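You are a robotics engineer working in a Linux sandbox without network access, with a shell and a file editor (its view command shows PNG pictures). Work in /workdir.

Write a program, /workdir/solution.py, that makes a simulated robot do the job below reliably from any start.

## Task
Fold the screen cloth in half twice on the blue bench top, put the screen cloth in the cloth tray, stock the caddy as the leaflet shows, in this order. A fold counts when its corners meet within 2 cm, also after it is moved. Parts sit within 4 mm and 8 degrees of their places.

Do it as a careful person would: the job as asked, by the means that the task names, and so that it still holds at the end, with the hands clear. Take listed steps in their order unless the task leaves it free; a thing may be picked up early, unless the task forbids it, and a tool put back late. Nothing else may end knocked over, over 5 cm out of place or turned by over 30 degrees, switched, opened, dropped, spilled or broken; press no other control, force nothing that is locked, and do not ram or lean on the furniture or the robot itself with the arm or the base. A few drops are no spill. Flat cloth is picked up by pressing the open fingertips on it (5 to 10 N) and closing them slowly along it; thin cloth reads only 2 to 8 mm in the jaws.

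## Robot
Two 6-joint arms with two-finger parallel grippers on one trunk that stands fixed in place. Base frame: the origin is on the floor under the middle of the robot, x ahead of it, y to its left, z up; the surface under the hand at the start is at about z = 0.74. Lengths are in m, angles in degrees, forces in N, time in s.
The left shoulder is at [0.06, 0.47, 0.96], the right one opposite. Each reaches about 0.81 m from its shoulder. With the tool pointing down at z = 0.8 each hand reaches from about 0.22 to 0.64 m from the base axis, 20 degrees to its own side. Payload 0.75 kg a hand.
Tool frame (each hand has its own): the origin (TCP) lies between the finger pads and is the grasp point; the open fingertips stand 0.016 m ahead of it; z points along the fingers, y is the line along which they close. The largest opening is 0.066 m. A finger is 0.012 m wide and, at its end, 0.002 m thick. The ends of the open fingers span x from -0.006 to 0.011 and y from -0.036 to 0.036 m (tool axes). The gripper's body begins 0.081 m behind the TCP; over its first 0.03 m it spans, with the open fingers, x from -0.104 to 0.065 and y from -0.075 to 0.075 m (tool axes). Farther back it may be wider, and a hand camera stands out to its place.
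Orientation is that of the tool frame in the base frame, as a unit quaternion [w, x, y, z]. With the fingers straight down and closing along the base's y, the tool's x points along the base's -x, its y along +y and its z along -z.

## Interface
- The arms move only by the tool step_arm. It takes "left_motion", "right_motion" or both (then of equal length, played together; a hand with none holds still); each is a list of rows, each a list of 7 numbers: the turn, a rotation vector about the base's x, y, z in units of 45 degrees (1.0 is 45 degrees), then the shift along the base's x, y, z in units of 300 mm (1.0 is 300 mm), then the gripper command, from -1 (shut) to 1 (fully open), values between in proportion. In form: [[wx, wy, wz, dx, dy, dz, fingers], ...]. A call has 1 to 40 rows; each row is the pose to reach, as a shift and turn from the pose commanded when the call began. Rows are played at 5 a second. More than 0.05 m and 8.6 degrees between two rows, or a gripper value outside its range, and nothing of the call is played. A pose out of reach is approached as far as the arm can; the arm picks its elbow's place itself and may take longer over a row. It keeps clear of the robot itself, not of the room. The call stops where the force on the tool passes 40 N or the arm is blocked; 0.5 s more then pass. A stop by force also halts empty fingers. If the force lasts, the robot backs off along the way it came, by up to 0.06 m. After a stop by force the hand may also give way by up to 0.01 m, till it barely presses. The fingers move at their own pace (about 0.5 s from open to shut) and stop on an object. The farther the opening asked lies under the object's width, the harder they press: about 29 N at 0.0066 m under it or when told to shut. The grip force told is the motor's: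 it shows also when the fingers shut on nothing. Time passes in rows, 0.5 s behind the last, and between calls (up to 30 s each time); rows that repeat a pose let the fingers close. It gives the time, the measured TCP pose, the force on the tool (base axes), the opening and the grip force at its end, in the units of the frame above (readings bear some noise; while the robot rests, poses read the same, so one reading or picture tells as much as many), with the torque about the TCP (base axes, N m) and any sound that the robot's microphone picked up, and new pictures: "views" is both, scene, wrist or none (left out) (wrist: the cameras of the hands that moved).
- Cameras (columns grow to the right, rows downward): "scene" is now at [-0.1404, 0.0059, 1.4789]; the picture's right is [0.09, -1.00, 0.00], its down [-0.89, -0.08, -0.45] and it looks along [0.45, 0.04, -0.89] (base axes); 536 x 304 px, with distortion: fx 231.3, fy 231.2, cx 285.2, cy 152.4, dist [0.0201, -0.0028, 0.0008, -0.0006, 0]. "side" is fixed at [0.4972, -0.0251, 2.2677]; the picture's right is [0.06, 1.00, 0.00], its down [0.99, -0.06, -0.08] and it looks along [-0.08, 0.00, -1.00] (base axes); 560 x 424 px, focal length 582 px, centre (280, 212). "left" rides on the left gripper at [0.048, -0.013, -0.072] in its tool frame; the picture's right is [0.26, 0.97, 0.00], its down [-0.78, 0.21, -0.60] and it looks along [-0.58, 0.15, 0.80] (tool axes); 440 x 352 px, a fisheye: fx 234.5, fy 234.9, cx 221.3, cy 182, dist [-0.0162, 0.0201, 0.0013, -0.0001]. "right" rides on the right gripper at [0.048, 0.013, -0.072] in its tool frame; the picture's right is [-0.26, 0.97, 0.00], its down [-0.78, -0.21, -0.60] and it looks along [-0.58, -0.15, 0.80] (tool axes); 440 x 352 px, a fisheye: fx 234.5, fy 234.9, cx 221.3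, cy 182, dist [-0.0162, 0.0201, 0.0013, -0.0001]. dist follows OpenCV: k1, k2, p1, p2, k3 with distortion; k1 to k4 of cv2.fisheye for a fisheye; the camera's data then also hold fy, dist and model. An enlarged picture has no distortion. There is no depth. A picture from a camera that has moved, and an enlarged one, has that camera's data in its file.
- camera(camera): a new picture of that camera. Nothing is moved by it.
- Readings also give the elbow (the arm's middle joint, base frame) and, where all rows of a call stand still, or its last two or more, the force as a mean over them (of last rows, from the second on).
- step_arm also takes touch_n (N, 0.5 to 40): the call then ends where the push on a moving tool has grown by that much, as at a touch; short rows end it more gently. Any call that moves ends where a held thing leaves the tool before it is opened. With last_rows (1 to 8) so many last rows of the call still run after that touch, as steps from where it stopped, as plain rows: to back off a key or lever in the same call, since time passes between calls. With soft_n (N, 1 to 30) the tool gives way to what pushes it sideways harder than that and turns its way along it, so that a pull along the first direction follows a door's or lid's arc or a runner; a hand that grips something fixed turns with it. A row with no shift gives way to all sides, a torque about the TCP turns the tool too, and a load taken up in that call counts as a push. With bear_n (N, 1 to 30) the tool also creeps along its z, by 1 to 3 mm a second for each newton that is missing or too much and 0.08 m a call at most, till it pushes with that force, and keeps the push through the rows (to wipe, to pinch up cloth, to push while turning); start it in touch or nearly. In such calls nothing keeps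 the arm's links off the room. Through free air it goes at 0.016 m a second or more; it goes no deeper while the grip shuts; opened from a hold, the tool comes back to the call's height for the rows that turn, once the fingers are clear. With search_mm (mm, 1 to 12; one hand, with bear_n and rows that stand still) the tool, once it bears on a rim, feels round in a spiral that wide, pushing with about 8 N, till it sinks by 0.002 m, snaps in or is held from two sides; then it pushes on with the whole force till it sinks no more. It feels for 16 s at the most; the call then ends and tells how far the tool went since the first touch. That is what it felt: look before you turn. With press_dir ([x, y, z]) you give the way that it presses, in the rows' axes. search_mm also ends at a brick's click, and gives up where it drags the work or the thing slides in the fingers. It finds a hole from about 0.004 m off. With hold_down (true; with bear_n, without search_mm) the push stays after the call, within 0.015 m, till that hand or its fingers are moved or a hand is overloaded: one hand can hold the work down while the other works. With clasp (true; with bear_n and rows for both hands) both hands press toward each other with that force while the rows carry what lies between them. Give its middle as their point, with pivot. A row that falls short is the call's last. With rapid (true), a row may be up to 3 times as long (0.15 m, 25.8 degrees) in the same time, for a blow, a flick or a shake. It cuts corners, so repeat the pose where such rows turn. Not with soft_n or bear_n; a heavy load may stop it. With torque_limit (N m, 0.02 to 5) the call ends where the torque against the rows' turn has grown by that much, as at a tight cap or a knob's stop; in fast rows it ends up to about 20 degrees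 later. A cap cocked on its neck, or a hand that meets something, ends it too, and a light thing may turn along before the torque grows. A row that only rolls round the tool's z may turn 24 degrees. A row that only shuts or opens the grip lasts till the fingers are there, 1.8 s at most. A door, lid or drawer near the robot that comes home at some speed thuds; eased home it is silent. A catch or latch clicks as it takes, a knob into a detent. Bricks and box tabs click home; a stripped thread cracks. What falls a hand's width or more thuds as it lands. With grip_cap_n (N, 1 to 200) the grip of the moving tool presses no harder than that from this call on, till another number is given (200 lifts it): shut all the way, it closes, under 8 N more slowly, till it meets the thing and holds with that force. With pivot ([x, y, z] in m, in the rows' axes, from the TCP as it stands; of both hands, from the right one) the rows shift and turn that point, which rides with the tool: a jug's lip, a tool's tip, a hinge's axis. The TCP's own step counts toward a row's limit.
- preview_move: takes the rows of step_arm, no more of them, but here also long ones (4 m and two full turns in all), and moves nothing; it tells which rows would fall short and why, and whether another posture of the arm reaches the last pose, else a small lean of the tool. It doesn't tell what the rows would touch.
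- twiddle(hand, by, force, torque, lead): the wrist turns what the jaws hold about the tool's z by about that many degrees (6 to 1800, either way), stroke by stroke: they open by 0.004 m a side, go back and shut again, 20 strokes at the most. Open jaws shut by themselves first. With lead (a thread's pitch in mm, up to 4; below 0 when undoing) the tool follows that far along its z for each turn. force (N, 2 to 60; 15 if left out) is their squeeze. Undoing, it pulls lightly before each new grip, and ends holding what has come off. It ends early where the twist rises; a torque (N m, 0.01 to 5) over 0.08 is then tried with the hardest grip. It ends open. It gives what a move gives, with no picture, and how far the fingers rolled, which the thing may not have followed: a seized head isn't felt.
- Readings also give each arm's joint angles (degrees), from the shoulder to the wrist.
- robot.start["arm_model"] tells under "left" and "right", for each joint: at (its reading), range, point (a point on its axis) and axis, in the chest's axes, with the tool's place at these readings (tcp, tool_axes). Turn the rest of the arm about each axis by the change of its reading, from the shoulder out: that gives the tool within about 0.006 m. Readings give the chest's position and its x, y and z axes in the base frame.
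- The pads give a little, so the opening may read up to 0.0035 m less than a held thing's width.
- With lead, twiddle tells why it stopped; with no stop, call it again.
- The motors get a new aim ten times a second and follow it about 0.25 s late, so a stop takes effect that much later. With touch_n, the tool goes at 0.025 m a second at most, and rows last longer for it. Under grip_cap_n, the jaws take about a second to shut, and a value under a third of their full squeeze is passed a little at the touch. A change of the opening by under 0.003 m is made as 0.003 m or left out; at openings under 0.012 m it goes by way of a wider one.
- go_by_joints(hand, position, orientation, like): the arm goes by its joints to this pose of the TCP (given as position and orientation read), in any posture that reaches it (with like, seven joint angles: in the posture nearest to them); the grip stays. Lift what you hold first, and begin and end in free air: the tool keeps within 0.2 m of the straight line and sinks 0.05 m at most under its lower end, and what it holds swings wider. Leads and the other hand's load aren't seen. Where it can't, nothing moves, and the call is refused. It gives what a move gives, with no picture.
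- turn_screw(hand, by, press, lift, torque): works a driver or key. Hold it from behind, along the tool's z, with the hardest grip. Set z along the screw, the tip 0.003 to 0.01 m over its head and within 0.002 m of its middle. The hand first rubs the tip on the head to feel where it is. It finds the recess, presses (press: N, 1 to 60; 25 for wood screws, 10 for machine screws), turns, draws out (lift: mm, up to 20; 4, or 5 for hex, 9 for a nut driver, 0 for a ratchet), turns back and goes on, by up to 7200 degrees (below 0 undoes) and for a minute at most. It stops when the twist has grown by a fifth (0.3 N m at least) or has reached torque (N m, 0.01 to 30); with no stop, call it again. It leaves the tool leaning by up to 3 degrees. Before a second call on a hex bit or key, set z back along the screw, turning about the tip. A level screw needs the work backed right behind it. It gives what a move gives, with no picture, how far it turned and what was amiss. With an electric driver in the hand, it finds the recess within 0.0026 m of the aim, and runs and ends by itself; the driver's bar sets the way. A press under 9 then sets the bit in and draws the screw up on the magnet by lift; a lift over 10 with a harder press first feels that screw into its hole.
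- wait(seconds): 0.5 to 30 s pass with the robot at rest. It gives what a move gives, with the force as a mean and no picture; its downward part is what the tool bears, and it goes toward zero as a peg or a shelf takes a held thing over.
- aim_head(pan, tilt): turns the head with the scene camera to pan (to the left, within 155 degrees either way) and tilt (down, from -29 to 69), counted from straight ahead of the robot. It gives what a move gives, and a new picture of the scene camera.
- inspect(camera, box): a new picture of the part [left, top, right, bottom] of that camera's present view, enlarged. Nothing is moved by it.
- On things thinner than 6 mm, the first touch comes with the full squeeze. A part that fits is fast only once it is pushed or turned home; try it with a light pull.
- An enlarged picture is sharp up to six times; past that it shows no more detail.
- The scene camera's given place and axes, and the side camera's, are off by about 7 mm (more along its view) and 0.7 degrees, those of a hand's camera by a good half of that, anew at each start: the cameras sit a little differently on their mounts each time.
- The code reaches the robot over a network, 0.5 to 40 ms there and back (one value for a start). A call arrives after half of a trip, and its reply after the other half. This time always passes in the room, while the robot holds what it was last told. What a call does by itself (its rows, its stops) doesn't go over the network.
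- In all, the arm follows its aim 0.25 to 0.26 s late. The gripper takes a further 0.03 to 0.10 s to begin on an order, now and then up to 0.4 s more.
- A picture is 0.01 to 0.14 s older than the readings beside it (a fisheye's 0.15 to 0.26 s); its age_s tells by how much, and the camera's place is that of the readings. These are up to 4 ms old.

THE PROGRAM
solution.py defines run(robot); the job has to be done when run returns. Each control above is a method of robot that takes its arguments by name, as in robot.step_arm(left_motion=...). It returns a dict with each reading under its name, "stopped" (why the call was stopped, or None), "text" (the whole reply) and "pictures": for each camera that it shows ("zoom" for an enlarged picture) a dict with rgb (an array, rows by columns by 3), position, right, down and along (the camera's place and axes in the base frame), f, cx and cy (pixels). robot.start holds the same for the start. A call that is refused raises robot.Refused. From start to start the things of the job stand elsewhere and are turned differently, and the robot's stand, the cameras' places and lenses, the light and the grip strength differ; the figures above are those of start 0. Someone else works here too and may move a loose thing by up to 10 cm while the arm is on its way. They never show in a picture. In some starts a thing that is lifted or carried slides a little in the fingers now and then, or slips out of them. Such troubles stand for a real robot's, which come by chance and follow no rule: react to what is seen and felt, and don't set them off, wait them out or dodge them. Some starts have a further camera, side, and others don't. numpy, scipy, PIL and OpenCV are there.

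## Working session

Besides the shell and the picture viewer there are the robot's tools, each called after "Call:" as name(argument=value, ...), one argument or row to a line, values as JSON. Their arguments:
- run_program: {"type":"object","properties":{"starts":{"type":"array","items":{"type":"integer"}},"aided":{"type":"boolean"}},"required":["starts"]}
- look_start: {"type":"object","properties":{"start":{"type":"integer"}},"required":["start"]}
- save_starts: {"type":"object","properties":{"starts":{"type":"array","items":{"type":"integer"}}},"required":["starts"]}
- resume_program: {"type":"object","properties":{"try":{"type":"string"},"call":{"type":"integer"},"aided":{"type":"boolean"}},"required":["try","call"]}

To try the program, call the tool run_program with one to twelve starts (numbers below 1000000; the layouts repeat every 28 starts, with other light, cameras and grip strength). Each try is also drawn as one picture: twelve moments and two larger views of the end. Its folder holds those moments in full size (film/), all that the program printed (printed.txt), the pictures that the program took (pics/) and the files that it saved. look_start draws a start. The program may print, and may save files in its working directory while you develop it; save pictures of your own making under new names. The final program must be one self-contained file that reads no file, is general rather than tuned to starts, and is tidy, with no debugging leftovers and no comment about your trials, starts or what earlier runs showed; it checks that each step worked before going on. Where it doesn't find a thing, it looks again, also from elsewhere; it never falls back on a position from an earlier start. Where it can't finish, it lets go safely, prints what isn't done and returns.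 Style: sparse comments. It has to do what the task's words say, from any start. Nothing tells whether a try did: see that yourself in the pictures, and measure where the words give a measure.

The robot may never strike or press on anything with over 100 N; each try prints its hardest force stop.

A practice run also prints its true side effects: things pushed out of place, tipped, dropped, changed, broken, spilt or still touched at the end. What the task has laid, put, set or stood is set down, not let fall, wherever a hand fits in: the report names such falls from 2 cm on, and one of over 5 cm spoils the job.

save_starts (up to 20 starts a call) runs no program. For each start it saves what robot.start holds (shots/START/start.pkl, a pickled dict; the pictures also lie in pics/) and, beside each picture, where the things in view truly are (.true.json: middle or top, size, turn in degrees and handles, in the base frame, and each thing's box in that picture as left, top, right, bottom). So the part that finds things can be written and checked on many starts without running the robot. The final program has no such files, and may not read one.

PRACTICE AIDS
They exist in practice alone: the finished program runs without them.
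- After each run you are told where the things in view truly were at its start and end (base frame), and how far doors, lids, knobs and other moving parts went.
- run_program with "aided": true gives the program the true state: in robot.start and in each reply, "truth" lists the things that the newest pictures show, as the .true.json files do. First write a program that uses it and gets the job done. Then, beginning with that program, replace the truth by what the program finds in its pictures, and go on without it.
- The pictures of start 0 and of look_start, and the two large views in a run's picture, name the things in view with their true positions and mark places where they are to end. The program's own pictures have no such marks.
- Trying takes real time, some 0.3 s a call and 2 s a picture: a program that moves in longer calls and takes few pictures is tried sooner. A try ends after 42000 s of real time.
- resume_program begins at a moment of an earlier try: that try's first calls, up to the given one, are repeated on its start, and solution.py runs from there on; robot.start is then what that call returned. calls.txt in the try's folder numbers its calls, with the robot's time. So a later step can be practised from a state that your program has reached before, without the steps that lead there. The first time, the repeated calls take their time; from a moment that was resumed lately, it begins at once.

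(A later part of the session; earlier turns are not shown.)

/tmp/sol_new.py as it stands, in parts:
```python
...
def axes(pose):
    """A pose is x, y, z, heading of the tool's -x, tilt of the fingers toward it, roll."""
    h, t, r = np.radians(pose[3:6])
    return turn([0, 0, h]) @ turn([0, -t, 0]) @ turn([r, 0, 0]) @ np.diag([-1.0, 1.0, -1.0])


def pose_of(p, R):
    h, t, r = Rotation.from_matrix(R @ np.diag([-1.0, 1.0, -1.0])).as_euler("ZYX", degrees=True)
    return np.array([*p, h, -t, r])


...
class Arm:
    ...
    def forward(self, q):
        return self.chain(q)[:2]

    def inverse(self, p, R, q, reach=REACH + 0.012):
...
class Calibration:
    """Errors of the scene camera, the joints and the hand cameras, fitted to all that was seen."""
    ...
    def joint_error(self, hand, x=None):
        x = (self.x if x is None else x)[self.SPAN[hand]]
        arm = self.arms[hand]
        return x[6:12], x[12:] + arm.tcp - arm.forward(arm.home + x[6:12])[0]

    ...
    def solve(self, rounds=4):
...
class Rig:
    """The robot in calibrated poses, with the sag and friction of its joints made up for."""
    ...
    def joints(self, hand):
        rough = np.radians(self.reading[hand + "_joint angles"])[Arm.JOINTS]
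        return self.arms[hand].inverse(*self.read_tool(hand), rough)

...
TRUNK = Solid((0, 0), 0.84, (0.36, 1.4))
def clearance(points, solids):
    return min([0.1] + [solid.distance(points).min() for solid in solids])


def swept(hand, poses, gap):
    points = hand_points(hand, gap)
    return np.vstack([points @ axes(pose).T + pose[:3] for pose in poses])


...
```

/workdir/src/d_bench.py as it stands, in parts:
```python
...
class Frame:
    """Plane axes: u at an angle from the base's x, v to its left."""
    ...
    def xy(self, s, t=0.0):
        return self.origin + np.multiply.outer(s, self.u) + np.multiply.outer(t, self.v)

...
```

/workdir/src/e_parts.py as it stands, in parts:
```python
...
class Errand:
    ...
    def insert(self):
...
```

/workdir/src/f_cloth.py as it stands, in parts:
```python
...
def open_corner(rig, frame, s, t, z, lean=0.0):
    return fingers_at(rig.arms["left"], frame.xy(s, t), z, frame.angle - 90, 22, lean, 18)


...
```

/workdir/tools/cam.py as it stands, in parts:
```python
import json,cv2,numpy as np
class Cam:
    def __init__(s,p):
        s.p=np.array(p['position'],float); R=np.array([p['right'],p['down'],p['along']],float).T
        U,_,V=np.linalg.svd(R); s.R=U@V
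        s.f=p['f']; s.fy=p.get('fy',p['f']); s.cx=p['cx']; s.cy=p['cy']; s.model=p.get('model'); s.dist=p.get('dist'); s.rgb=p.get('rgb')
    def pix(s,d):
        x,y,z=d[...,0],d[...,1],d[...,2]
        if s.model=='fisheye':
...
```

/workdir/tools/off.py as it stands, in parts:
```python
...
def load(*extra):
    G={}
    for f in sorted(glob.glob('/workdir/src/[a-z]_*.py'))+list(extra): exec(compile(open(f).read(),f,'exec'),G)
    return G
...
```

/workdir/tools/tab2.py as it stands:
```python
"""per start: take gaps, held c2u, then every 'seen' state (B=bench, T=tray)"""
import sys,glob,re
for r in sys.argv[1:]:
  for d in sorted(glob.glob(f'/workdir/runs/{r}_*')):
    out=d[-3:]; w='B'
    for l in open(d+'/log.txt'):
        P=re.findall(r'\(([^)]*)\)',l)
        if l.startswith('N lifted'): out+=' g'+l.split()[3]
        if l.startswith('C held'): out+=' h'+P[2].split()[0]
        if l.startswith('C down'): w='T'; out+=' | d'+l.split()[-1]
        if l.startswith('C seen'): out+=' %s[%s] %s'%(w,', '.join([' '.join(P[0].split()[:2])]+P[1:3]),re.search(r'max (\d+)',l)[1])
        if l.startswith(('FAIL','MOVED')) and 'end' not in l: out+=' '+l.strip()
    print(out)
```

```bash
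cd /workdir; ls tools
```

```text
adv.py
an1.py
an17.py
an2.py
an3.py
an4.py
an42.py
an42b.py
an42c.py
an42d.py
an42e.py
an44.py
an45.py
an45b.py
an45c.py
an46.py
an46b.py
an46c.py
an46d.py
an49.py
an5.py
an52.py
an53.py
an6.py
an7.py
an70.py
an71.py
an72.py
an73.py
an74.py
an75.py
an76.py
an77.py
an78.py
an79.py
an8.py
an80.py
an81.py
an82.py
an83.py
an84.py
an85.py
an86.py
an87.py
arg.sh
arg2.sh
blow.py
cam.py
cm.py
cor.py
crease.py
cs.sh
ed.py
f1s.py
final.py
fit3.py
held.py
hv.py
kin.py
lc575.py
lc_data.py
lc_test.py
lint.py
mk.sh
mont.py
notch.py
notch2.py
off.py
opt.py
opt2.py
ortho.py
ost.py
ov.py
pat.py
pk.py
pl2.py
pl3.py
pl4.py
pl5.py
pl6.py
pm.py
r55.sh
r60.sh
rel.py
rr.py
ru.sh
se.sh
seq.py
t_tips.py
t_tips2.py
tab.py
tab2.py
tap.py
tk.py
tk2.py
tk3.py
tr.sh
tray.py
zm.py
```

```bash
cd /workdir && cat tools/mk.sh tools/pl6.py; ls *.py exp | tr '\n' ' '; grep -h "N plan" runs/3[0-2]*/log.txt runs/29*/log.txt | awk '{$3="";print}' | sort | head -100
```

```text
#!/bin/sh
cd /workdir; cat src/[a-g]_*.py exp/dbg.py exp/h1.py "$@" > solution.py; python3 tools/lint.py
import sys; sys.path.insert(0,'/workdir/tools')
from off import *; G=load(); globals().update(G)
def bench_of(n):
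    T=truth(n); T={t['name']:t for t in T} if isinstance(T,list) else T
    rig=Rig(Rb(n)); b=Bench(rig); b.parts={p:np.array(T[p.name]['centre'][:2]) for p in PARTS if p.name in T}; c=T['cleaning caddy']; b.caddy=np.r_[c['centre'][:2],c['yaw']]
    top=np.array(T['blue bench top']['top'][:2]); b.tray=Frame(top+[-.15,.335],0); b.edge=max(.236,top[0]-.345)
    return rig,b,np.array(T['screen cloth']['own_corners'])[[3,0,1,2],:2]
if __name__=='__main__':
  G['set_aside']=lambda *a:0
  for n in range(int(sys.argv[1]),28,2):
    rig,b,C=bench_of(n); G['note']=lambda *a:print(n,len(b.parts),a[1].round(),round(a[2]),round(a[3]),a[4],end=' '); t=time.time(); f,_=make_room(rig,b,C)
    print('tray %.0f back %.0f inc'%(1000*clearance(strip_points(f,.106),b.solids(PARTS)),1000*drawn_back(f)),[round(max(map(incline,w[3]))) for w in strip_work(rig,f)],'%.0fs'%(time.time()-t))
sol_209.py sol_251.py sol_273.py sol_283.py sol_298.py sol_299.py sol_312.py sol_317.py sol_325.py solution.py  exp: arg.py com.py com0.py com1.py com2.py com3.py com4.py com5.py d_cloth.py d_f.py d_g.py d_two.py dbg.py e1.py e10.py e11.py e12.py e13.py e14.py e15.py e16.py e17.py e18.py e19.py e2.py e20.py e21.py e22.py e23.py e24.py e25.py e26.py e27.py e28.py e29.py e3.py e30.py e31.py e32.py e33.py e34.py e35.py e36.py e37.py e38.py e4.py e40.py e41.py e42.py e43.py e44.py e45.py e46.py e47.py e48.py e49.py e5.py e50.py e51.py e52.py e53.py e54.py e55.py e56.py e57.py e58.py e59.py e6.py e60.py e61.py e62.py e63.py e64.py e65.py e66.py e67.py e7.py e70.py e71.py e72.py e73.py e74.py e75.py e76.py e77.py e78.py e79.py e8.py e80.py e81.py e82.py e83.py e84.py e85.py e86.py e87.py e88.py e89.py e9.py e90.py e91.py e92.py e93.py e94.py e95.py e96.py e97.py h1.py lib.py nop.py p1.py p2.py p3.py p4.py tru.py N plan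  [403. 129.5] -1.6 10.6 ['solvent bottle', 'sticker tub']
N plan  [403. 133.6] -1.6 8.2 []
N plan  [407. 105.3] -3.2 18.3 []
N plan  [407. 105.4] -3.2 18.3 []
N plan  [407. 117.5] -2.8 15.7 ['swab tube']
N plan  [407. 117.5] -2.8 15.7 []
N plan  [407. 125.4] 1.6 9.0 ['solvent bottle']
N plan  [407. 125.4] 1.6 9.0 []
N plan  [407. 126.6] 2.8 1.0 []
N plan  [407. 127.4] 1.2 3.8 []
N plan  [407. 129.6] 1.6 9.0 ['solvent bottle', 'sticker tub']
N plan  [407. 130.2] 2.8 1.4 []
N plan  [407. 141.5] -1.6 9.6 []
N plan  [407. 67.3] -1.6 15.5 []
N plan  [407. 67.5] -1.6 15.4 []
N plan  [407. 75.7] -3.2 19.0 ['screen spray', 'inspection torch']
N plan  [407. 80.] -3.2 18.8 []
N plan  [407. 82.7] -3.2 18.7 ['screen spray', 'inspection torch']
N plan  [407. 83.1] -3.2 19.2 []
N plan  [407. 83.4] -3.2 18.6 []
N plan  [407. 85.2] -3.2 19.0 []
N plan  [407. 86.6] -3.2 19.2 []
N plan  [407. 87.6] -3.2 18.3 ['inspection torch']
N plan  [407. 87.6] -3.2 18.3 []
N plan  [407. 87.7] -3.2 19.0 []
N plan  [407. 87.] -3.2 19.0 []
N plan  [407. 88.8] -3.2 19.0 []
N plan  [407. 88.9] -3.2 18.3 []
N plan  [407. 89.4] -3.2 18.7 []
N plan  [407. 89.7] -3.2 18.7 []
N plan  [407. 89.7] -3.2 19.0 []
N plan  [407. 89.8] -3.2 19.0 []
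N plan  [407. 90.2] -3.2 19.0 []
N plan  [407. 90.4] -3.2 19.0 []
N plan  [407. 90.6] -3.2 19.0 []
N plan  [407. 90.8] -3.2 18.7 []
N plan  [407. 90.] -3.2 18.7 []
N plan  [407. 91.9] -3.2 19.0 []
N plan  [407. 92.3] -3.2 18.7 []
N plan  [407. 93.3] -3.2 18.7 []
N plan  [407. 95.7] -3.2 18.7 []
N plan  [407. 95.8] -3.2 18.7 []
N plan  [407. 98.5] -3.2 19.0 []
N plan  [411. 100.7] 0.0 18.7 []
N plan  [411. 101.8] 0.0 18.7 []
N plan  [411. 105.3] -1.6 18.2 []
N plan  [411. 105.4] -1.6 18.2 []
N plan  [411. 105.4] -1.6 18.2 []
N plan  [411. 105.5] 0.0 18.7 []
N plan  [411. 106.7] -1.2 18.9 []
N plan  [411. 110.6] 0.0 18.9 []
N plan  [411. 111.6] 0.0 17.8 []
N plan  [411. 112.5] 0.0 17.2 []
N plan  [411. 112.] 0.0 18.8 []
N plan  [411. 115.7] 0.0 18.3 []
N plan  [411. 115.7] 4.4 9.2 []
N plan  [411. 131.5] -4.4 8.6 ['screen spray']
N plan  [411. 131.6] -4.4 8.6 []
N plan  [411. 62.8] -1.6 17.4 []
N plan  [411. 63.2] 0.0 17.4 []
N plan  [411. 63.4] 0.0 17.2 []
N plan  [411. 63.4] 0.0 17.4 []
N plan  [411. 63.4] 0.0 17.4 []
N plan  [411. 66.4] 0.0 16.5 []
N plan  [411. 67.1] 0.0 16.5 []
N plan  [411. 67.6] 0.0 16.1 []
N plan  [411. 67.] 0.0 16.5 []
N plan  [411. 69.] 0.0 16.8 ['screen spray']
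N plan  [411. 69.] 0.0 16.8 []
N plan  [411. 83.7] -1.6 19.0 []
N plan  [411. 83.9] -1.6 18.6 ['inspection torch']
N plan  [411. 83.9] -1.6 18.6 []
N plan  [411. 86.5] -1.6 18.7 []
N plan  [411. 86.7] -1.6 18.7 []
N plan  [411. 88.7] 0.0 19.2 ['air blower']
N plan  [411. 88.8] 0.0 19.2 ['air blower']
N plan  [411. 88.8] 0.0 19.2 []
N plan  [411. 90.6] -1.6 18.8 []
N plan  [411. 90.9] -1.6 19.3 []
N plan  [411. 92.8] -1.6 19.0 []
N plan  [411. 93.4] 0.0 19.2 []
N plan  [411. 93.7] 0.0 19.0 []
N plan  [411. 94.] 0.0 19.0 []
N plan  [411. 94.] 0.0 19.0 []
N plan  [411. 97.2] 0.0 19.0 ['air blower']
N plan  [411. 97.2] 0.0 19.0 []
N plan  [411. 97.6] -1.6 18.3 []
N plan  [411. 97.6] 0.0 19.0 []
N plan  [411. 98.3] 0.0 19.0 []
N plan  [415. 113.1] 0.0 18.3 []
N plan  [415. 113.6] 1.6 18.9 []
N plan  [415. 94.5] 1.6 19.1 []
N plan  [418. 113.] 0.0 17.2 ['air blower']
N plan  [418. 113.] 0.0 17.2 []
N plan  [438. 75.9] 0.0 7.4 ['solvent bottle']
N plan  [438. 75.9] 0.0 7.4 []
N plan  [441. 83.8] 0.0 7.5 ['solvent bottle']
N plan  [441. 83.8] 0.0 7.5 []
N plan  [441. 85.6] 0.0 5.1 ['solvent bottle']
N plan  [445. 69.6] 1.6 5.8 []
```

```bash
cd /workdir && cat tools/off.py; grep -n "save" -B2 -A12 exp/dbg.py | head -80; grep -l "SHORT" runs/2[5-9]*/log.txt runs/3*/log.txt | while read f; do echo $f $(grep SHORT $f | cut -c1-200); done
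```

```text
import sys,pickle,glob,time; sys.path.insert(0,'/workdir/tools')
from tab2 import truth
def load(*extra):
    G={}
    for f in sorted(glob.glob('/workdir/src/[a-z]_*.py'))+list(extra): exec(compile(open(f).read(),f,'exec'),G)
    return G
class Rb:
    def __init__(s,n): s.start=pickle.load(open(f'/workdir/shots/{n}/start.pkl','rb'))
def views(G,run,start):
    K=pickle.load(open(f'/workdir/runs/{run}_start{start}/keep.pkl','rb'))
    for k in K.values():
        v=G['View'].__new__(G['View']); v.__dict__.update(k['view']); v.rgb=v.rgb.astype('float32'); v.likeness={}; k['view']=v
    return K
runs/276_start474/log.txt SHORT call 13 ch, approached as far as the arm can: row 5 (row 5: the arm can't take that pose from this posture; short by 0.001 m and 4.0 degrees)
runs/277_start480/log.txt SHORT call 13 ch, approached as far as the arm can: row 4 (row 4: the arm can't take that pose from this posture; short by 0.001 m and 5.0 degrees)
runs/292_start537/log.txt SHORT call 68 d out of reach, approached as far as the arm can: row 21 (row 21: the arm would meet the other arm; short by 0.004 m and 1.0 degrees)
runs/316_start606/log.txt SHORT call 51 , approached as far as the arm can: row 13 (row 13: the arm can't take that pose from this posture; short by 0.007 m and 2.0 degrees)
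runs/327_start627/log.txt SHORT call 63 out of reach, approached as far as the arm can: row 5 (row 5: the arm would meet the robot's body; short by 0.005 m and 0.0 degrees)
```

```bash
cd /workdir && cat exp/dbg.py exp/h1.py | cut -c1-260
```

```text
import os,time,pickle
np.set_printoptions(precision=4,suppress=True,linewidth=200)
_LOG=open('log.txt','w',buffering=1)
def log(*a): print(*a,file=_LOG)
START=int(os.getcwd().split('start')[-1].split('_')[0]); K=START//28
class Spy:
    def __init__(s,rb): s.rb=rb; s.start=rb.start; s.Refused=rb.Refused; s.T={t['name']:t for t in rb.start.get('truth',[])}; s.T0=dict(s.T); s.n=0
    def __getattr__(s,n):
        def f(**k):
            r=getattr(s.rb,n)(**k); s.n+=1
            for t in r.get('truth',[]) or []:
                o=s.T.get(t['name']); key='centre' if 'centre' in t else 'top'
                if o and key in t and t['name']!='screen cloth' and abs(o[key][2]-t[key][2])<0.002 and abs(t[key][2]-s.T0.get(t['name'],o)[key][2])<0.002 and np.hypot(*(np.array(o[key])-t[key])[:2])>0.008: log('MOVED call',s.n,t['name'],o[key],t[key])
                if o and t['name']=='screen cloth' and min(o['lies_open'],t['lies_open'])>0.95 and np.hypot(*(np.array(o[key])-t[key])[:2])>0.008: log('MOVED call',s.n,t['name'],o[key],t[key])
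                s.T[t['name']]=t
            if r.get('stopped'): log('STOP call',s.n,r['stopped'])
            elif n=='step_arm' and any(w in r['text'] for w in('short','reach','could not','limit')): log('SHORT call',s.n,[l[max(0,max(l.find(w) for w in('short','reach','limit'))-100):][:200] for l in r['text'].split('\n') if any(w in l for w in('short','rea
            return r
        return f
def st(rig,tag,*hs):
    for h in hs or HANDS: log(tag,'#',rig.robot.n,h,rig.pose(h).round(3),'gap',rig.gap(h),'F',rig.reading[h+'_force'],rig.reading[h+'_grip_force'])
def tc(rig): return np.array(rig.robot.T['screen cloth']['own_corners'])

RIG=[None]; KEEP={}; NK=[0]
def keep(tag,v,**k):
    cv2.imwrite('s_%s.png'%tag,v.rgb[...,::-1].astype(np.uint8)); d=dict(v.__dict__); d['rgb']=v.rgb.astype(np.uint8); d['likeness']={}
    pickle.dump(dict(view=d,truth=dict(RIG[0].robot.T),**k),open('k_%s.pkl'%tag,'wb'))
_w=Rig.wrist; _z=Rig.zoom
def _wr(self,h,box=None):
    v=_w(self,h,box); keep('%03d%s'%(self.robot.n,h[0]),v); return v
def _zo(self,p):
    v=_z(self,p); keep('%03dz'%self.robot.n,v); return v
Rig.wrist=_wr; Rig.zoom=_zo
mm=lambda a:' '.join('(%s)'%' '.join('%.0f'%(1000*v) for v in r) for r in a)
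SC=[None]
def world(rig):
    """truth -> calibrated frame, by the spread cloth"""
    v,T=SC[0]; C=corners_in(rig,v); C=np.array([C[norm(C-t).argmin()] for t in T]); ang,sh=rigid_fit(T,C)
    return lambda xy: spun(np.array(xy)[...,:2],ang)+sh
_sc=see_cloth
def see_cloth(rig):
    v=_sc(rig)
    if rig.robot.T['screen cloth']['lies_open']>0.95 or SC[0] is None: SC[0]=v,tc(rig)[:,:2]
    return v
def fmt(a): return ' '.join('%.1f'%x if isinstance(x,float) else str(np.round(x,1)) if isinstance(x,np.ndarray) else str(x) for x in a)
def true_off(rig,p):
    t=rig.robot.T[p.name]; C=rig.robot.T['cleaning caddy']; return 'true %s z%.0f t%d'%(((t['centre'][:2]-spun(p.hole,C['yaw'])-C['centre'][:2])*1000).round(1),(t['foot_top_z'][0]-CADDY_TOP)*1000,t['tilt'])
def note(tag,*a):
    rig=RIG[0]; T=rig.robot.T; n='#%d'%rig.robot.n
    if tag=='tray': t=a[0].tray; log('N tray',n,t and ((t.origin-world(rig)(T['cloth tray inside']['top']))*1000).round(),a[0].edge)
    elif tag=='parts':
        to=world(rig); log('N parts',n,'caddy %.2f'%a[1],((a[0].caddy[:2]-to(T['cleaning caddy']['centre']))*1000).round(),' '.join('%.2f/%.0f'%(e,1000*norm(xy[:2]-to(T[p.name]['centre']))) for p,(xy,e) in a[2].items()))
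    elif tag=='cloth':
        f=a[0]; rig.zoom(around(f.xy(0.0),0.2)); t=T['screen cloth']; Q=tc(rig)[[3,0,1,2]]; L=np.c_[f.local(world(rig)(Q)),Q[:,2]-0.741]
        ex=[(np.array([np.nan if y is None else y for y in x])*1000) if isinstance(x,(list,np.ndarray)) else x for x in a[2:]]
        if a[1] in('f1','take','far'): txt=mm([L[1]-L[0],L[2]-L[3]])+' c3,c2 '+mm(L[[0,3],:2])
        else: txt=mm(L[1:]-L[0])+' max %.0f top %.0f c3 '%(1000*norm(Q[:,None]-Q).max(),t['top_z']*1000-740)+mm(L[:1])
        log('C',a[1],n,txt,fmt(ex))
    elif tag=='hang':
        f=a[0]; rig.zoom(around(f.xy(0.0),0.2)); Q=tc(rig)[[3,0,1,2]]; log('N hang',n,mm(np.c_[f.local(world(rig)(Q)),Q[:,2]-0.741]))
    elif tag=='save': save(*a)
    elif tag=='look': rig.wrist(a[0])
    elif tag=='FAILED': log('FAILED',n,*a)
    elif a and isinstance(a[0],Part): log('P',tag,n,fmt([('%.2f'%x if isinstance(x,float) else x) for x in a[1:]]),true_off(rig,a[0]) if tag in('over','left','trouble','slid','held') else '')
    else: log('N',tag,n,fmt(a))
_run=run
BN=[None]; _bi=Bench.__init__
def _binit(self,rig): _bi(self,rig); BN[0]=self
Bench.__init__=_binit
_ri=Rig.__init__
def _init(self,robot): _ri(self,robot); RIG[0]=self
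Rig.__init__=_init
def run(robot):
    _run(Spy(robot)); rig=RIG[0]; rig.aim_head(0,50); rig.zoom(area((0.2,-0.6),(0.7,0.6))); T=rig.robot.T; Q=tc(rig); tr=T['cloth tray inside']['top']
    log('R cloth max %.0f xy %.0f off %s'%(1000*norm(Q[:,None]-Q).max(),1000*norm((Q[:,None]-Q)[...,:2]).max(),mm([np.array(T['screen cloth']['centre'])-tr])),'| parts',*['ok' if norm(T[p.name]['centre'][:2]-spun(p.hole,T['cleaning caddy']['yaw'])-T['cleaning 
def plain(o):
    if isinstance(o,Part): return ('Part',o.name)
    if isinstance(o,(View,Frame,Arm)): return (type(o).__name__,{k:({} if k=='likeness' else v) for k,v in o.__dict__.items()})
    return ('raw',o)
def unplain(o):
    if o[0]=='Part': return [p for p in PARTS if p.name==o[1]][0]
    if o[0]=='raw': return o[1]
    x=globals()[o[0]].__new__(globals()[o[0]]); x.__dict__.update(o[1]); return x
def save(tag,b,*more):
    rig=RIG[0]; b=b or BN[0]; rig.grip({'left':rig.arms['left'].order}); log('SAVE',tag,rig.robot.n)
    pickle.dump(dict(x=rig.calibration.x,arms={h:plain(a) for h,a in rig.arms.items()},whole=plain(rig.whole),head=rig.head,reading={k:v for k,v in rig.reading.items() if k!='pictures'},T=rig.robot.T,sc=(plain(SC[0][0]),SC[0][1]),
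      parts={p.name:f for p,f in b.parts.items()},seated=[p.name for p in b.seated],caddy=b.caddy,tray=plain(b.tray),edge=b.edge,more=[plain(m) for m in more]),open('state_%s.pkl'%tag,'wb'))
def restore(robot,tag):
    import glob
    d=pickle.load(open(sorted(glob.glob('/workdir/runs/%s_start%d/state_%s.pkl'%(globals().get('FROM','*'),START,tag)))[0],'rb')); rig=RIG[0]=Rig.__new__(Rig); rig.robot=Spy(robot); rig.robot.T=d['T']
    rig.arms={h:unplain(a) for h,a in d['arms'].items()}; rig.calibration=Calibration(rig.arms); rig.calibration.x=d['x']; rig.calibration.solve(0); rig.whole=unplain(d['whole']); rig.head=d['head']; rig.reading=d['reading']; SC[0]=unplain(d['sc'][0]),d['sc'][
    b=Bench(rig); P={p.name:p for p in PARTS}; b.parts={P[n]:f for n,f in d['parts'].items()}; b.seated=[P[n] for n in d['seated']]; b.caddy=d['caddy']; b.tray=unplain(d['tray']); b.edge=d['edge']
    return rig,b,*[unplain(m) for m in d['more']]
```

```bash
cd /workdir && cat > tools/trunk.py <<'E'
import sys,glob,pickle; sys.path.insert(0,'/workdir/tools')
from off import *; G=load(); globals().update(G)
def unplain(o):
    if o[0]=='raw': return o[1]
    x=G[o[0]].__new__(G[o[0]]); x.__dict__.update(o[1]); return x
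rows=[]
for f in sorted(glob.glob('/workdir/runs/*/state_strip.pkl')):
    r=int(f.split('/')[-2][:3])
    if r<278: continue
    d=pickle.load(open(f,'rb')); rig=Rig.__new__(Rig)
    rig.arms={h:unplain(a) for h,a in d['arms'].items()}; rig.calibration=Calibration(rig.arms); rig.calibration.x=d['x']; rig.calibration.solve(0); rig.reading=d['reading']
    frame,near=[unplain(m) for m in d['more']]
    slant=Frame(frame.xy(*near-0.017*V),frame.angle+5)
    pose=open_corner(rig,slant,0.015,0,0.002,-2.7)
    arm=rig.arms['left']; offset,shift=rig.calibration.joint_error('left')
    q=arm.inverse(pose[:3]-shift,axes(pose),rig.joints('left')+offset)-offset
    read=pose_of(*arm.forward(q))
    plan=open_corner(rig,frame,-0.133,0.056,0)
    c=lambda p:1000*clearance(swept('left',[p],0.04),[TRUNK])
    rows.append((c(read),c(pose),c(plan),f.split('/')[-2],near[0]*1000,frame.origin[0]*1000,swept('left',[read],0.04)[:,0].min()*1000))
for r in sorted(rows): print('read %.1f true %.1f plan %.1f %s near %.1f x %.0f minx %.1f'%r)
E
python3 tools/trunk.py | awk 'NR<25 || NR%8==0'
```

```text
Traceback (most recent call last):
  File "/workdir/tools/trunk.py", line 2, in <module>
    from off import *; G=load(); globals().update(G)
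    ^^^^^^^^^^^^^^^^^
  File "/workdir/tools/off.py", line 2, in <module>
    from tab2 import truth
ImportError: cannot import name 'truth' from 'tab2' (/workdir/tools/tab2.py)
```

```bash
cd /workdir && python3 - <<'E'
import re
s=open('tools/off.py').read()
s=s.replace("from tab2 import truth\n","""import json
def truth(n):
    T={}
    for f in sorted(glob.glob(f'/workdir/shots/{n}/pics/*.true.json')):
        j=json.load(open(f)); j=j if isinstance(j,list) else j.get('things',j)
        for t in j: T[t['name']]=t
    return T
""")
open('tools/off.py','w').write(s)
E
python3 tools/trunk.py | awk 'NR<25 || NR%8==0'
```

```text
read -9.5 true 1.4 plan 14.4 327_start627 near -151.3 x 407 minx 170.1
read -8.0 true -2.0 plan 11.1 327_start599 near -151.7 x 407 minx 172.0
read -7.5 true -1.9 plan 11.1 311_start599 near -151.5 x 407 minx 172.5
read -3.6 true 6.5 plan 21.0 300_start579 near -152.6 x 411 minx 174.3
read -2.7 true 7.0 plan 21.6 311_start579 near -152.9 x 415 minx 176.8
read -1.7 true -2.3 plan 12.0 311_start600 near -153.2 x 411 minx 178.3
read -1.4 true 12.2 plan 21.0 297_start551 near -149.8 x 407 minx 176.0
read -1.0 true -2.1 plan 13.6 292_start553 near -154.1 x 407 minx 179.0
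read 0.1 true 11.3 plan 22.4 326_start579 near -150.2 x 411 minx 177.7
read 0.9 true 10.7 plan 21.0 278_start463 near -151.1 x 407 minx 178.3
read 1.5 true 13.4 plan 25.0 292_start551 near -149.7 x 415 minx 180.1
read 1.8 true 8.8 plan 21.0 326_start523 near -150.2 x 411 minx 180.0
read 2.4 true 10.8 plan 22.9 300_start575 near -151.5 x 411 minx 181.1
read 2.5 true 9.4 plan 21.0 291_start523 near -149.7 x 411 minx 180.7
read 2.6 true 12.3 plan 21.0 327_start635 near -149.5 x 407 minx 180.0
read 4.0 true 10.6 plan 21.0 292_start547 near -151.2 x 407 minx 182.0
read 4.1 true 14.0 plan 21.0 326_start521 near -147.8 x 407 minx 182.2
read 4.6 true 9.9 plan 21.0 291_start528 near -152.0 x 407 minx 184.6
read 4.6 true 7.8 plan 18.9 279_start525 near -150.5 x 407 minx 184.6
read 4.8 true 12.6 plan 21.0 278_start519 near -149.4 x 407 minx 183.0
read 5.4 true 13.0 plan 21.0 291_start519 near -148.9 x 407 minx 183.4
read 5.9 true 17.2 plan 23.3 279_start521 near -147.9 x 407 minx 183.7
read 6.2 true 9.9 plan 18.9 291_start525 near -148.4 x 407 minx 186.2
read 6.3 true 5.3 plan 14.9 311_start553 near -149.0 x 403 minx 186.3
read 8.7 true 12.3 plan 21.0 327_start577 near -146.7 x 411 minx 188.5
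read 10.7 true 9.1 plan 21.0 327_start511 near -150.0 x 411 minx 190.7
read 11.9 true 8.6 plan 21.0 321_start585 near -150.4 x 411 minx 191.9
read 13.5 true 12.0 plan 22.9 278_start513 near -150.4 x 411 minx 193.5
read 15.9 true 11.7 plan 21.0 292_start539 near -147.4 x 411 minx 195.9
read 16.8 true 12.8 plan 21.0 326_start539 near -146.2 x 411 minx 196.8
read 18.2 true 7.8 plan 21.0 326_start533 near -151.2 x 411 minx 198.2
read 19.4 true 7.5 plan 21.0 278_start477 near -151.5 x 411 minx 199.4
read 21.7 true 14.7 plan 22.9 279_start524 near -147.7 x 411 minx 201.7
read 36.8 true 41.1 plan 50.4 279_start530 near -148.1 x 449 minx 216.8
```

```bash
cd /workdir && cat tools/lc_data.py tools/lc_test.py; cat src/a_base.py | sed -n 1,170p; ls -la *.pkl /tmp/*.pkl 2>/dev/null; nproc; df -h /workdir | tail -1
```

```text
"""dataset of corner close-ups with truth"""
import sys,re,glob,pickle,os,numpy as np
sys.path.insert(0,'/workdir'); import sol_298 as S
P=lambda l:np.array([[int(x) for x in p.split()] for p in re.findall(r'\(([^)]*)\)',l)])
B=lambda l:[np.array([float(x) for x in p.split()]) for p in re.findall(r'\[([^]]*)\]',l)]
out=[]
for d in sorted(glob.glob('/workdir/runs/2*_*')):
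    if not os.path.exists(d+'/log.txt'): continue
    for l in open(d+'/log.txt'):
        m=re.match(r'C (first|seen|drawn) #(\d+)',l)
        if not m: continue
        p=P(l); tray=p[3][2]>=3
        f=d+('/state_tray.pkl' if tray else '/state_packet.pkl'); k=d+'/k_%03dl.pkl'%int(m[2])
        if not os.path.exists(f):
            c=[x for x in sorted(glob.glob('/workdir/runs/2*_'+d.split('_')[-1]+f[len(d):])) if x<d]
            if not c: continue
            f=c[-1]
        if not os.path.exists(k): continue
        fr=pickle.load(open(f,'rb'))['more'][0][1]
        out.append(dict(tag=d.split('/')[-1].replace('start','')+':'+m[1][0]+m[2],kind=m[1],k=k,frame=fr,tray=tray,c=(p[:3]+p[3])/1000,c3=p[3]/1000,rim=B(l)[0]/1000,top=(B(l)[0]+B(l)[1])/1000))
pickle.dump(out,open('/tmp/lc.pkl','wb')); print(len(out))
for kind in('first','seen','drawn'):
    e=np.array([(o['top']-o['rim'])-(o['c'][2,:2]-np.vstack([o['c'],o['c3']])[:,:2].max(0)) for o in out if o['kind']==kind])*1000
    print(kind,len(e),np.median(e,0),np.percentile(e[:,0],[2,10,25,75,90,98]).round(),(e[:,0]<-12).sum(),(e[:,0]>10).sum())
for o in out:
    e=((o['top']-o['rim'])-(o['c'][2,:2]-np.vstack([o['c'],o['c3']])[:,:2].max(0)))*1000
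    if o['kind']=='seen' and abs(e[0])>9: print(o['tag'],o['tray'],e.round())
import sys,pickle,json,cv2,numpy as np
sys.path[:0]=['/tmp']; from sol_new import *
D=pickle.load(open('/tmp/lc.pkl','rb'))
for i,o in enumerate(D):
    if o['kind']!='drawn' or i+1>=len(D) or D[i-1]['kind']!='seen': continue
    b=D[i-1]; depth=max(b['rim'][0]-b['top'][0],0.016)+0.004; row=[]
    for x in (o,D[i+1]):
        if x['tag'][:7]!=o['tag'][:7]: continue
        v=View.__new__(View); v.__dict__.update(pickle.load(open(x['k'],'rb'))['view']); v.rgb=v.rgb.astype(np.float32)
        f=Frame.__new__(Frame); f.__dict__.update(x['frame']); z=0.014+0.004*x['tray']
        true=x['c'][2,:2]-np.vstack([x['c'],x['c3']])[:,:2].max(0)
        r=[layer_corners(v,f,z,x['rim'],d) for d in (0.15,depth)]
        if r[0] is None: continue
        row.append('true %4.0f old %4.0f new %4.0f%s'%(true[0]*1000,*[(t-m)[0]*1000 for m,t in r],' *' if norm(r[0][1]-r[1][1])>0.002 else '  '))
    print(o['tag'],'depth %.0f'%(depth*1000),' | '.join(row))
for n in ('144','153'):
    p='/workdir/runs/298_start575/pics/%s_zoom'%n; d=json.load(open(p+'.json')); d['rgb']=cv2.imread(p+'.png')[...,::-1]; v=View(d,'left')
    pts,nr=rim_on_bench(v,*cloth_rim(v),BENCH+0.014)
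    fr=Frame(np.zeros(2),-9); L=fr.local(pts); c=L[L.sum(1).argmax()]
    rim,top=layer_corners(v,fr,0.014,c,0.024); print(n,((top-rim)*1000).round())
"""Fold the screen cloth twice, lay it in its tray and stock the cleaning caddy."""
import cv2
import numpy as np
from scipy.ndimage import gaussian_filter1d
from scipy.optimize import least_squares
from scipy.spatial import cKDTree
from scipy.spatial.transform import Rotation

HANDS = ("left", "right")
BENCH = 0.74
CLOTH_Z = BENCH + 0.001
CLOTH_SIDE = 0.30
TIP = 0.016
PAD_X = 0.003
FULL_GAP = 0.066
STIFFNESS = 1300
UP = np.array([0.0, 0.0, 1.0])


class Failed(Exception):
    pass


def norm(v):
    return np.linalg.norm(v, axis=-1)


def unit(v):
    v = np.asarray(v, float)
    return v / (norm(v)[..., None] + 1e-12)


def left_of(v):
    return np.stack([-v[..., 1], v[..., 0]], -1)


def cross2(a, b):
    return a[..., 0] * b[..., 1] - a[..., 1] * b[..., 0]


def bearing(v):
    return np.degrees(np.arctan2(v[..., 1], v[..., 0]))


def toward(degrees):
    return np.stack([np.cos(np.radians(degrees)), np.sin(np.radians(degrees))], -1)


def wrap(degrees):
    return (degrees + 180) % 360 - 180


def at(xy, z):
    xy = np.asarray(xy, float)[..., :2]
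    return np.concatenate([xy, np.broadcast_to(z, xy.shape[:-1])[..., None]], -1)


def turn(v):
    return cv2.Rodrigues(np.asarray(v, float))[0]


def turn_of(R):
    return Rotation.from_matrix(R).as_rotvec()


def axes(pose):
    """A pose is x, y, z, heading of the tool's -x, tilt of the fingers toward it, roll."""
    h, t, r = np.radians(pose[3:6])
    return turn([0, 0, h]) @ turn([0, -t, 0]) @ turn([r, 0, 0]) @ np.diag([-1.0, 1.0, -1.0])


def pose_of(p, R):
    h, t, r = Rotation.from_matrix(R @ np.diag([-1.0, 1.0, -1.0])).as_euler("ZYX", degrees=True)
    return np.array([*p, h, -t, r])


def raised(pose, by):
    return np.asarray(pose, float) + [0, 0, by, 0, 0, 0]


def rigid_fit(a, b):
    """Angle in degrees and shift that lay the plane points a on b."""
    a0, b0 = a - a.mean(0), b - b.mean(0)
    angle = np.degrees(np.arctan2(cross2(a0, b0).sum(), (a0 * b0).sum()))
    return angle, b.mean(0) - spun(a.mean(0), angle)


def spun(xy, degrees):
    xy, way = np.asarray(xy), toward(degrees)
    return xy[..., :1] * way + xy[..., 1:] * left_of(way)


class View:
    """A picture with its lens; p and R are the camera's calibrated place and axes."""

    def __init__(self, picture, owner):
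        self.owner = owner
        self.rgb = np.asarray(picture["rgb"], np.float32)
        self.f = np.array([picture["f"], picture.get("fy", picture["f"])])
        self.centre = np.array([picture["cx"], picture["cy"]])
        self.lens, self.dist = picture.get("model"), picture.get("dist")
        R = Rotation.from_matrix(np.array([picture[k] for k in ("right", "down", "along")]).T).as_matrix()
        self.given = self.p, self.R = np.array(picture["position"], float), R
        self.size = np.array(self.rgb.shape[1::-1])
        self.likeness = {}

    def bend(self, d):
        x, y, z = d[..., 0], d[..., 1], d[..., 2]
        if self.lens == "fisheye":
            r = np.hypot(x, y) + 1e-12
            t = np.arctan2(r, z)
            return d[..., :2] * (t * np.polyval([*self.dist[::-1], 1], t * t) / r)[..., None]
        z = np.maximum(z, 1e-3)
        a, b = x / z, y / z
        if self.dist is None:
            return np.stack([a, b], -1)
        k1, k2, p1, p2, k3 = self.dist
        r2 = np.minimum(a * a + b * b, 4)
        m = 1 + r2 * (k1 + r2 * (k2 + r2 * k3))
        return np.stack([a * m + 2 * p1 * a * b + p2 * (r2 + 2 * a * a),
                         b * m + 2 * p2 * a * b + p1 * (r2 + 2 * b * b)], -1)

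    def pixel(self, points):
        return self.centre + self.f * self.bend((np.asarray(points) - self.p) @ self.R)

    def rays(self, pixels):
        want = (np.asarray(pixels, float) - self.centre) / self.f
        guess = want.copy()
        for _ in range(8):
            if self.lens == "fisheye":
                t = norm(guess)[..., None] + 1e-12
                d = np.concatenate([guess / t * np.sin(t), np.cos(t)], -1)
            else:
                d = at(guess, 1.0)
            guess += want - self.bend(d)
        return unit(d)

    def ground(self, pixels, z):
        return meet_level(self.p, self.R, self.rays(pixels), z)

    def shows(self, pixels, margin=2):
        return ((pixels >= margin) & (pixels < self.size - 1 - margin)).all(-1)


def meet_level(p, R, rays, z):
    d = rays @ R.T
    return p[:2] + d[..., :2] * ((z - p[2]) / np.minimum(d[..., 2], -1e-3))[..., None]


def sample(image, pixels, outside=0.0):
    flat = np.asarray(pixels, np.float32).reshape(-1, 2)
    n = len(flat)
    grid = np.concatenate([flat, np.zeros((1024 - n % 1024, 2), np.float32)]).reshape(-1, 1024, 2)
    out = cv2.remap(image, grid, None, cv2.INTER_LINEAR, borderValue=(outside,) * 4)
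    return out.reshape((-1,) + image.shape[2:])[:n].reshape(pixels.shape[:-1] + image.shape[2:])


def blur(image, sigma):
    return cv2.GaussianBlur(np.asarray(image, np.float32), (0, 0), sigma)


def disc(radius):
    return cv2.getStructuringElement(cv2.MORPH_ELLIPSE, (2 * radius + 1,) * 2)


def grown(mask, radius):
    change = cv2.dilate if radius > 0 else cv2.erode
    return change(mask.astype(np.uint8), disc(abs(radius))) > 0


-rw-r--r-- 1 agent agent  343444 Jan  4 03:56 /tmp/lc.pkl
-rw-r--r-- 1 agent agent    3353 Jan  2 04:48 /tmp/pk.pkl
-rw-r--r-- 1 agent agent 1567659 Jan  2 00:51 /tmp/s46.pkl
2
/dev/vda        252G   36G   46G  44% /
```

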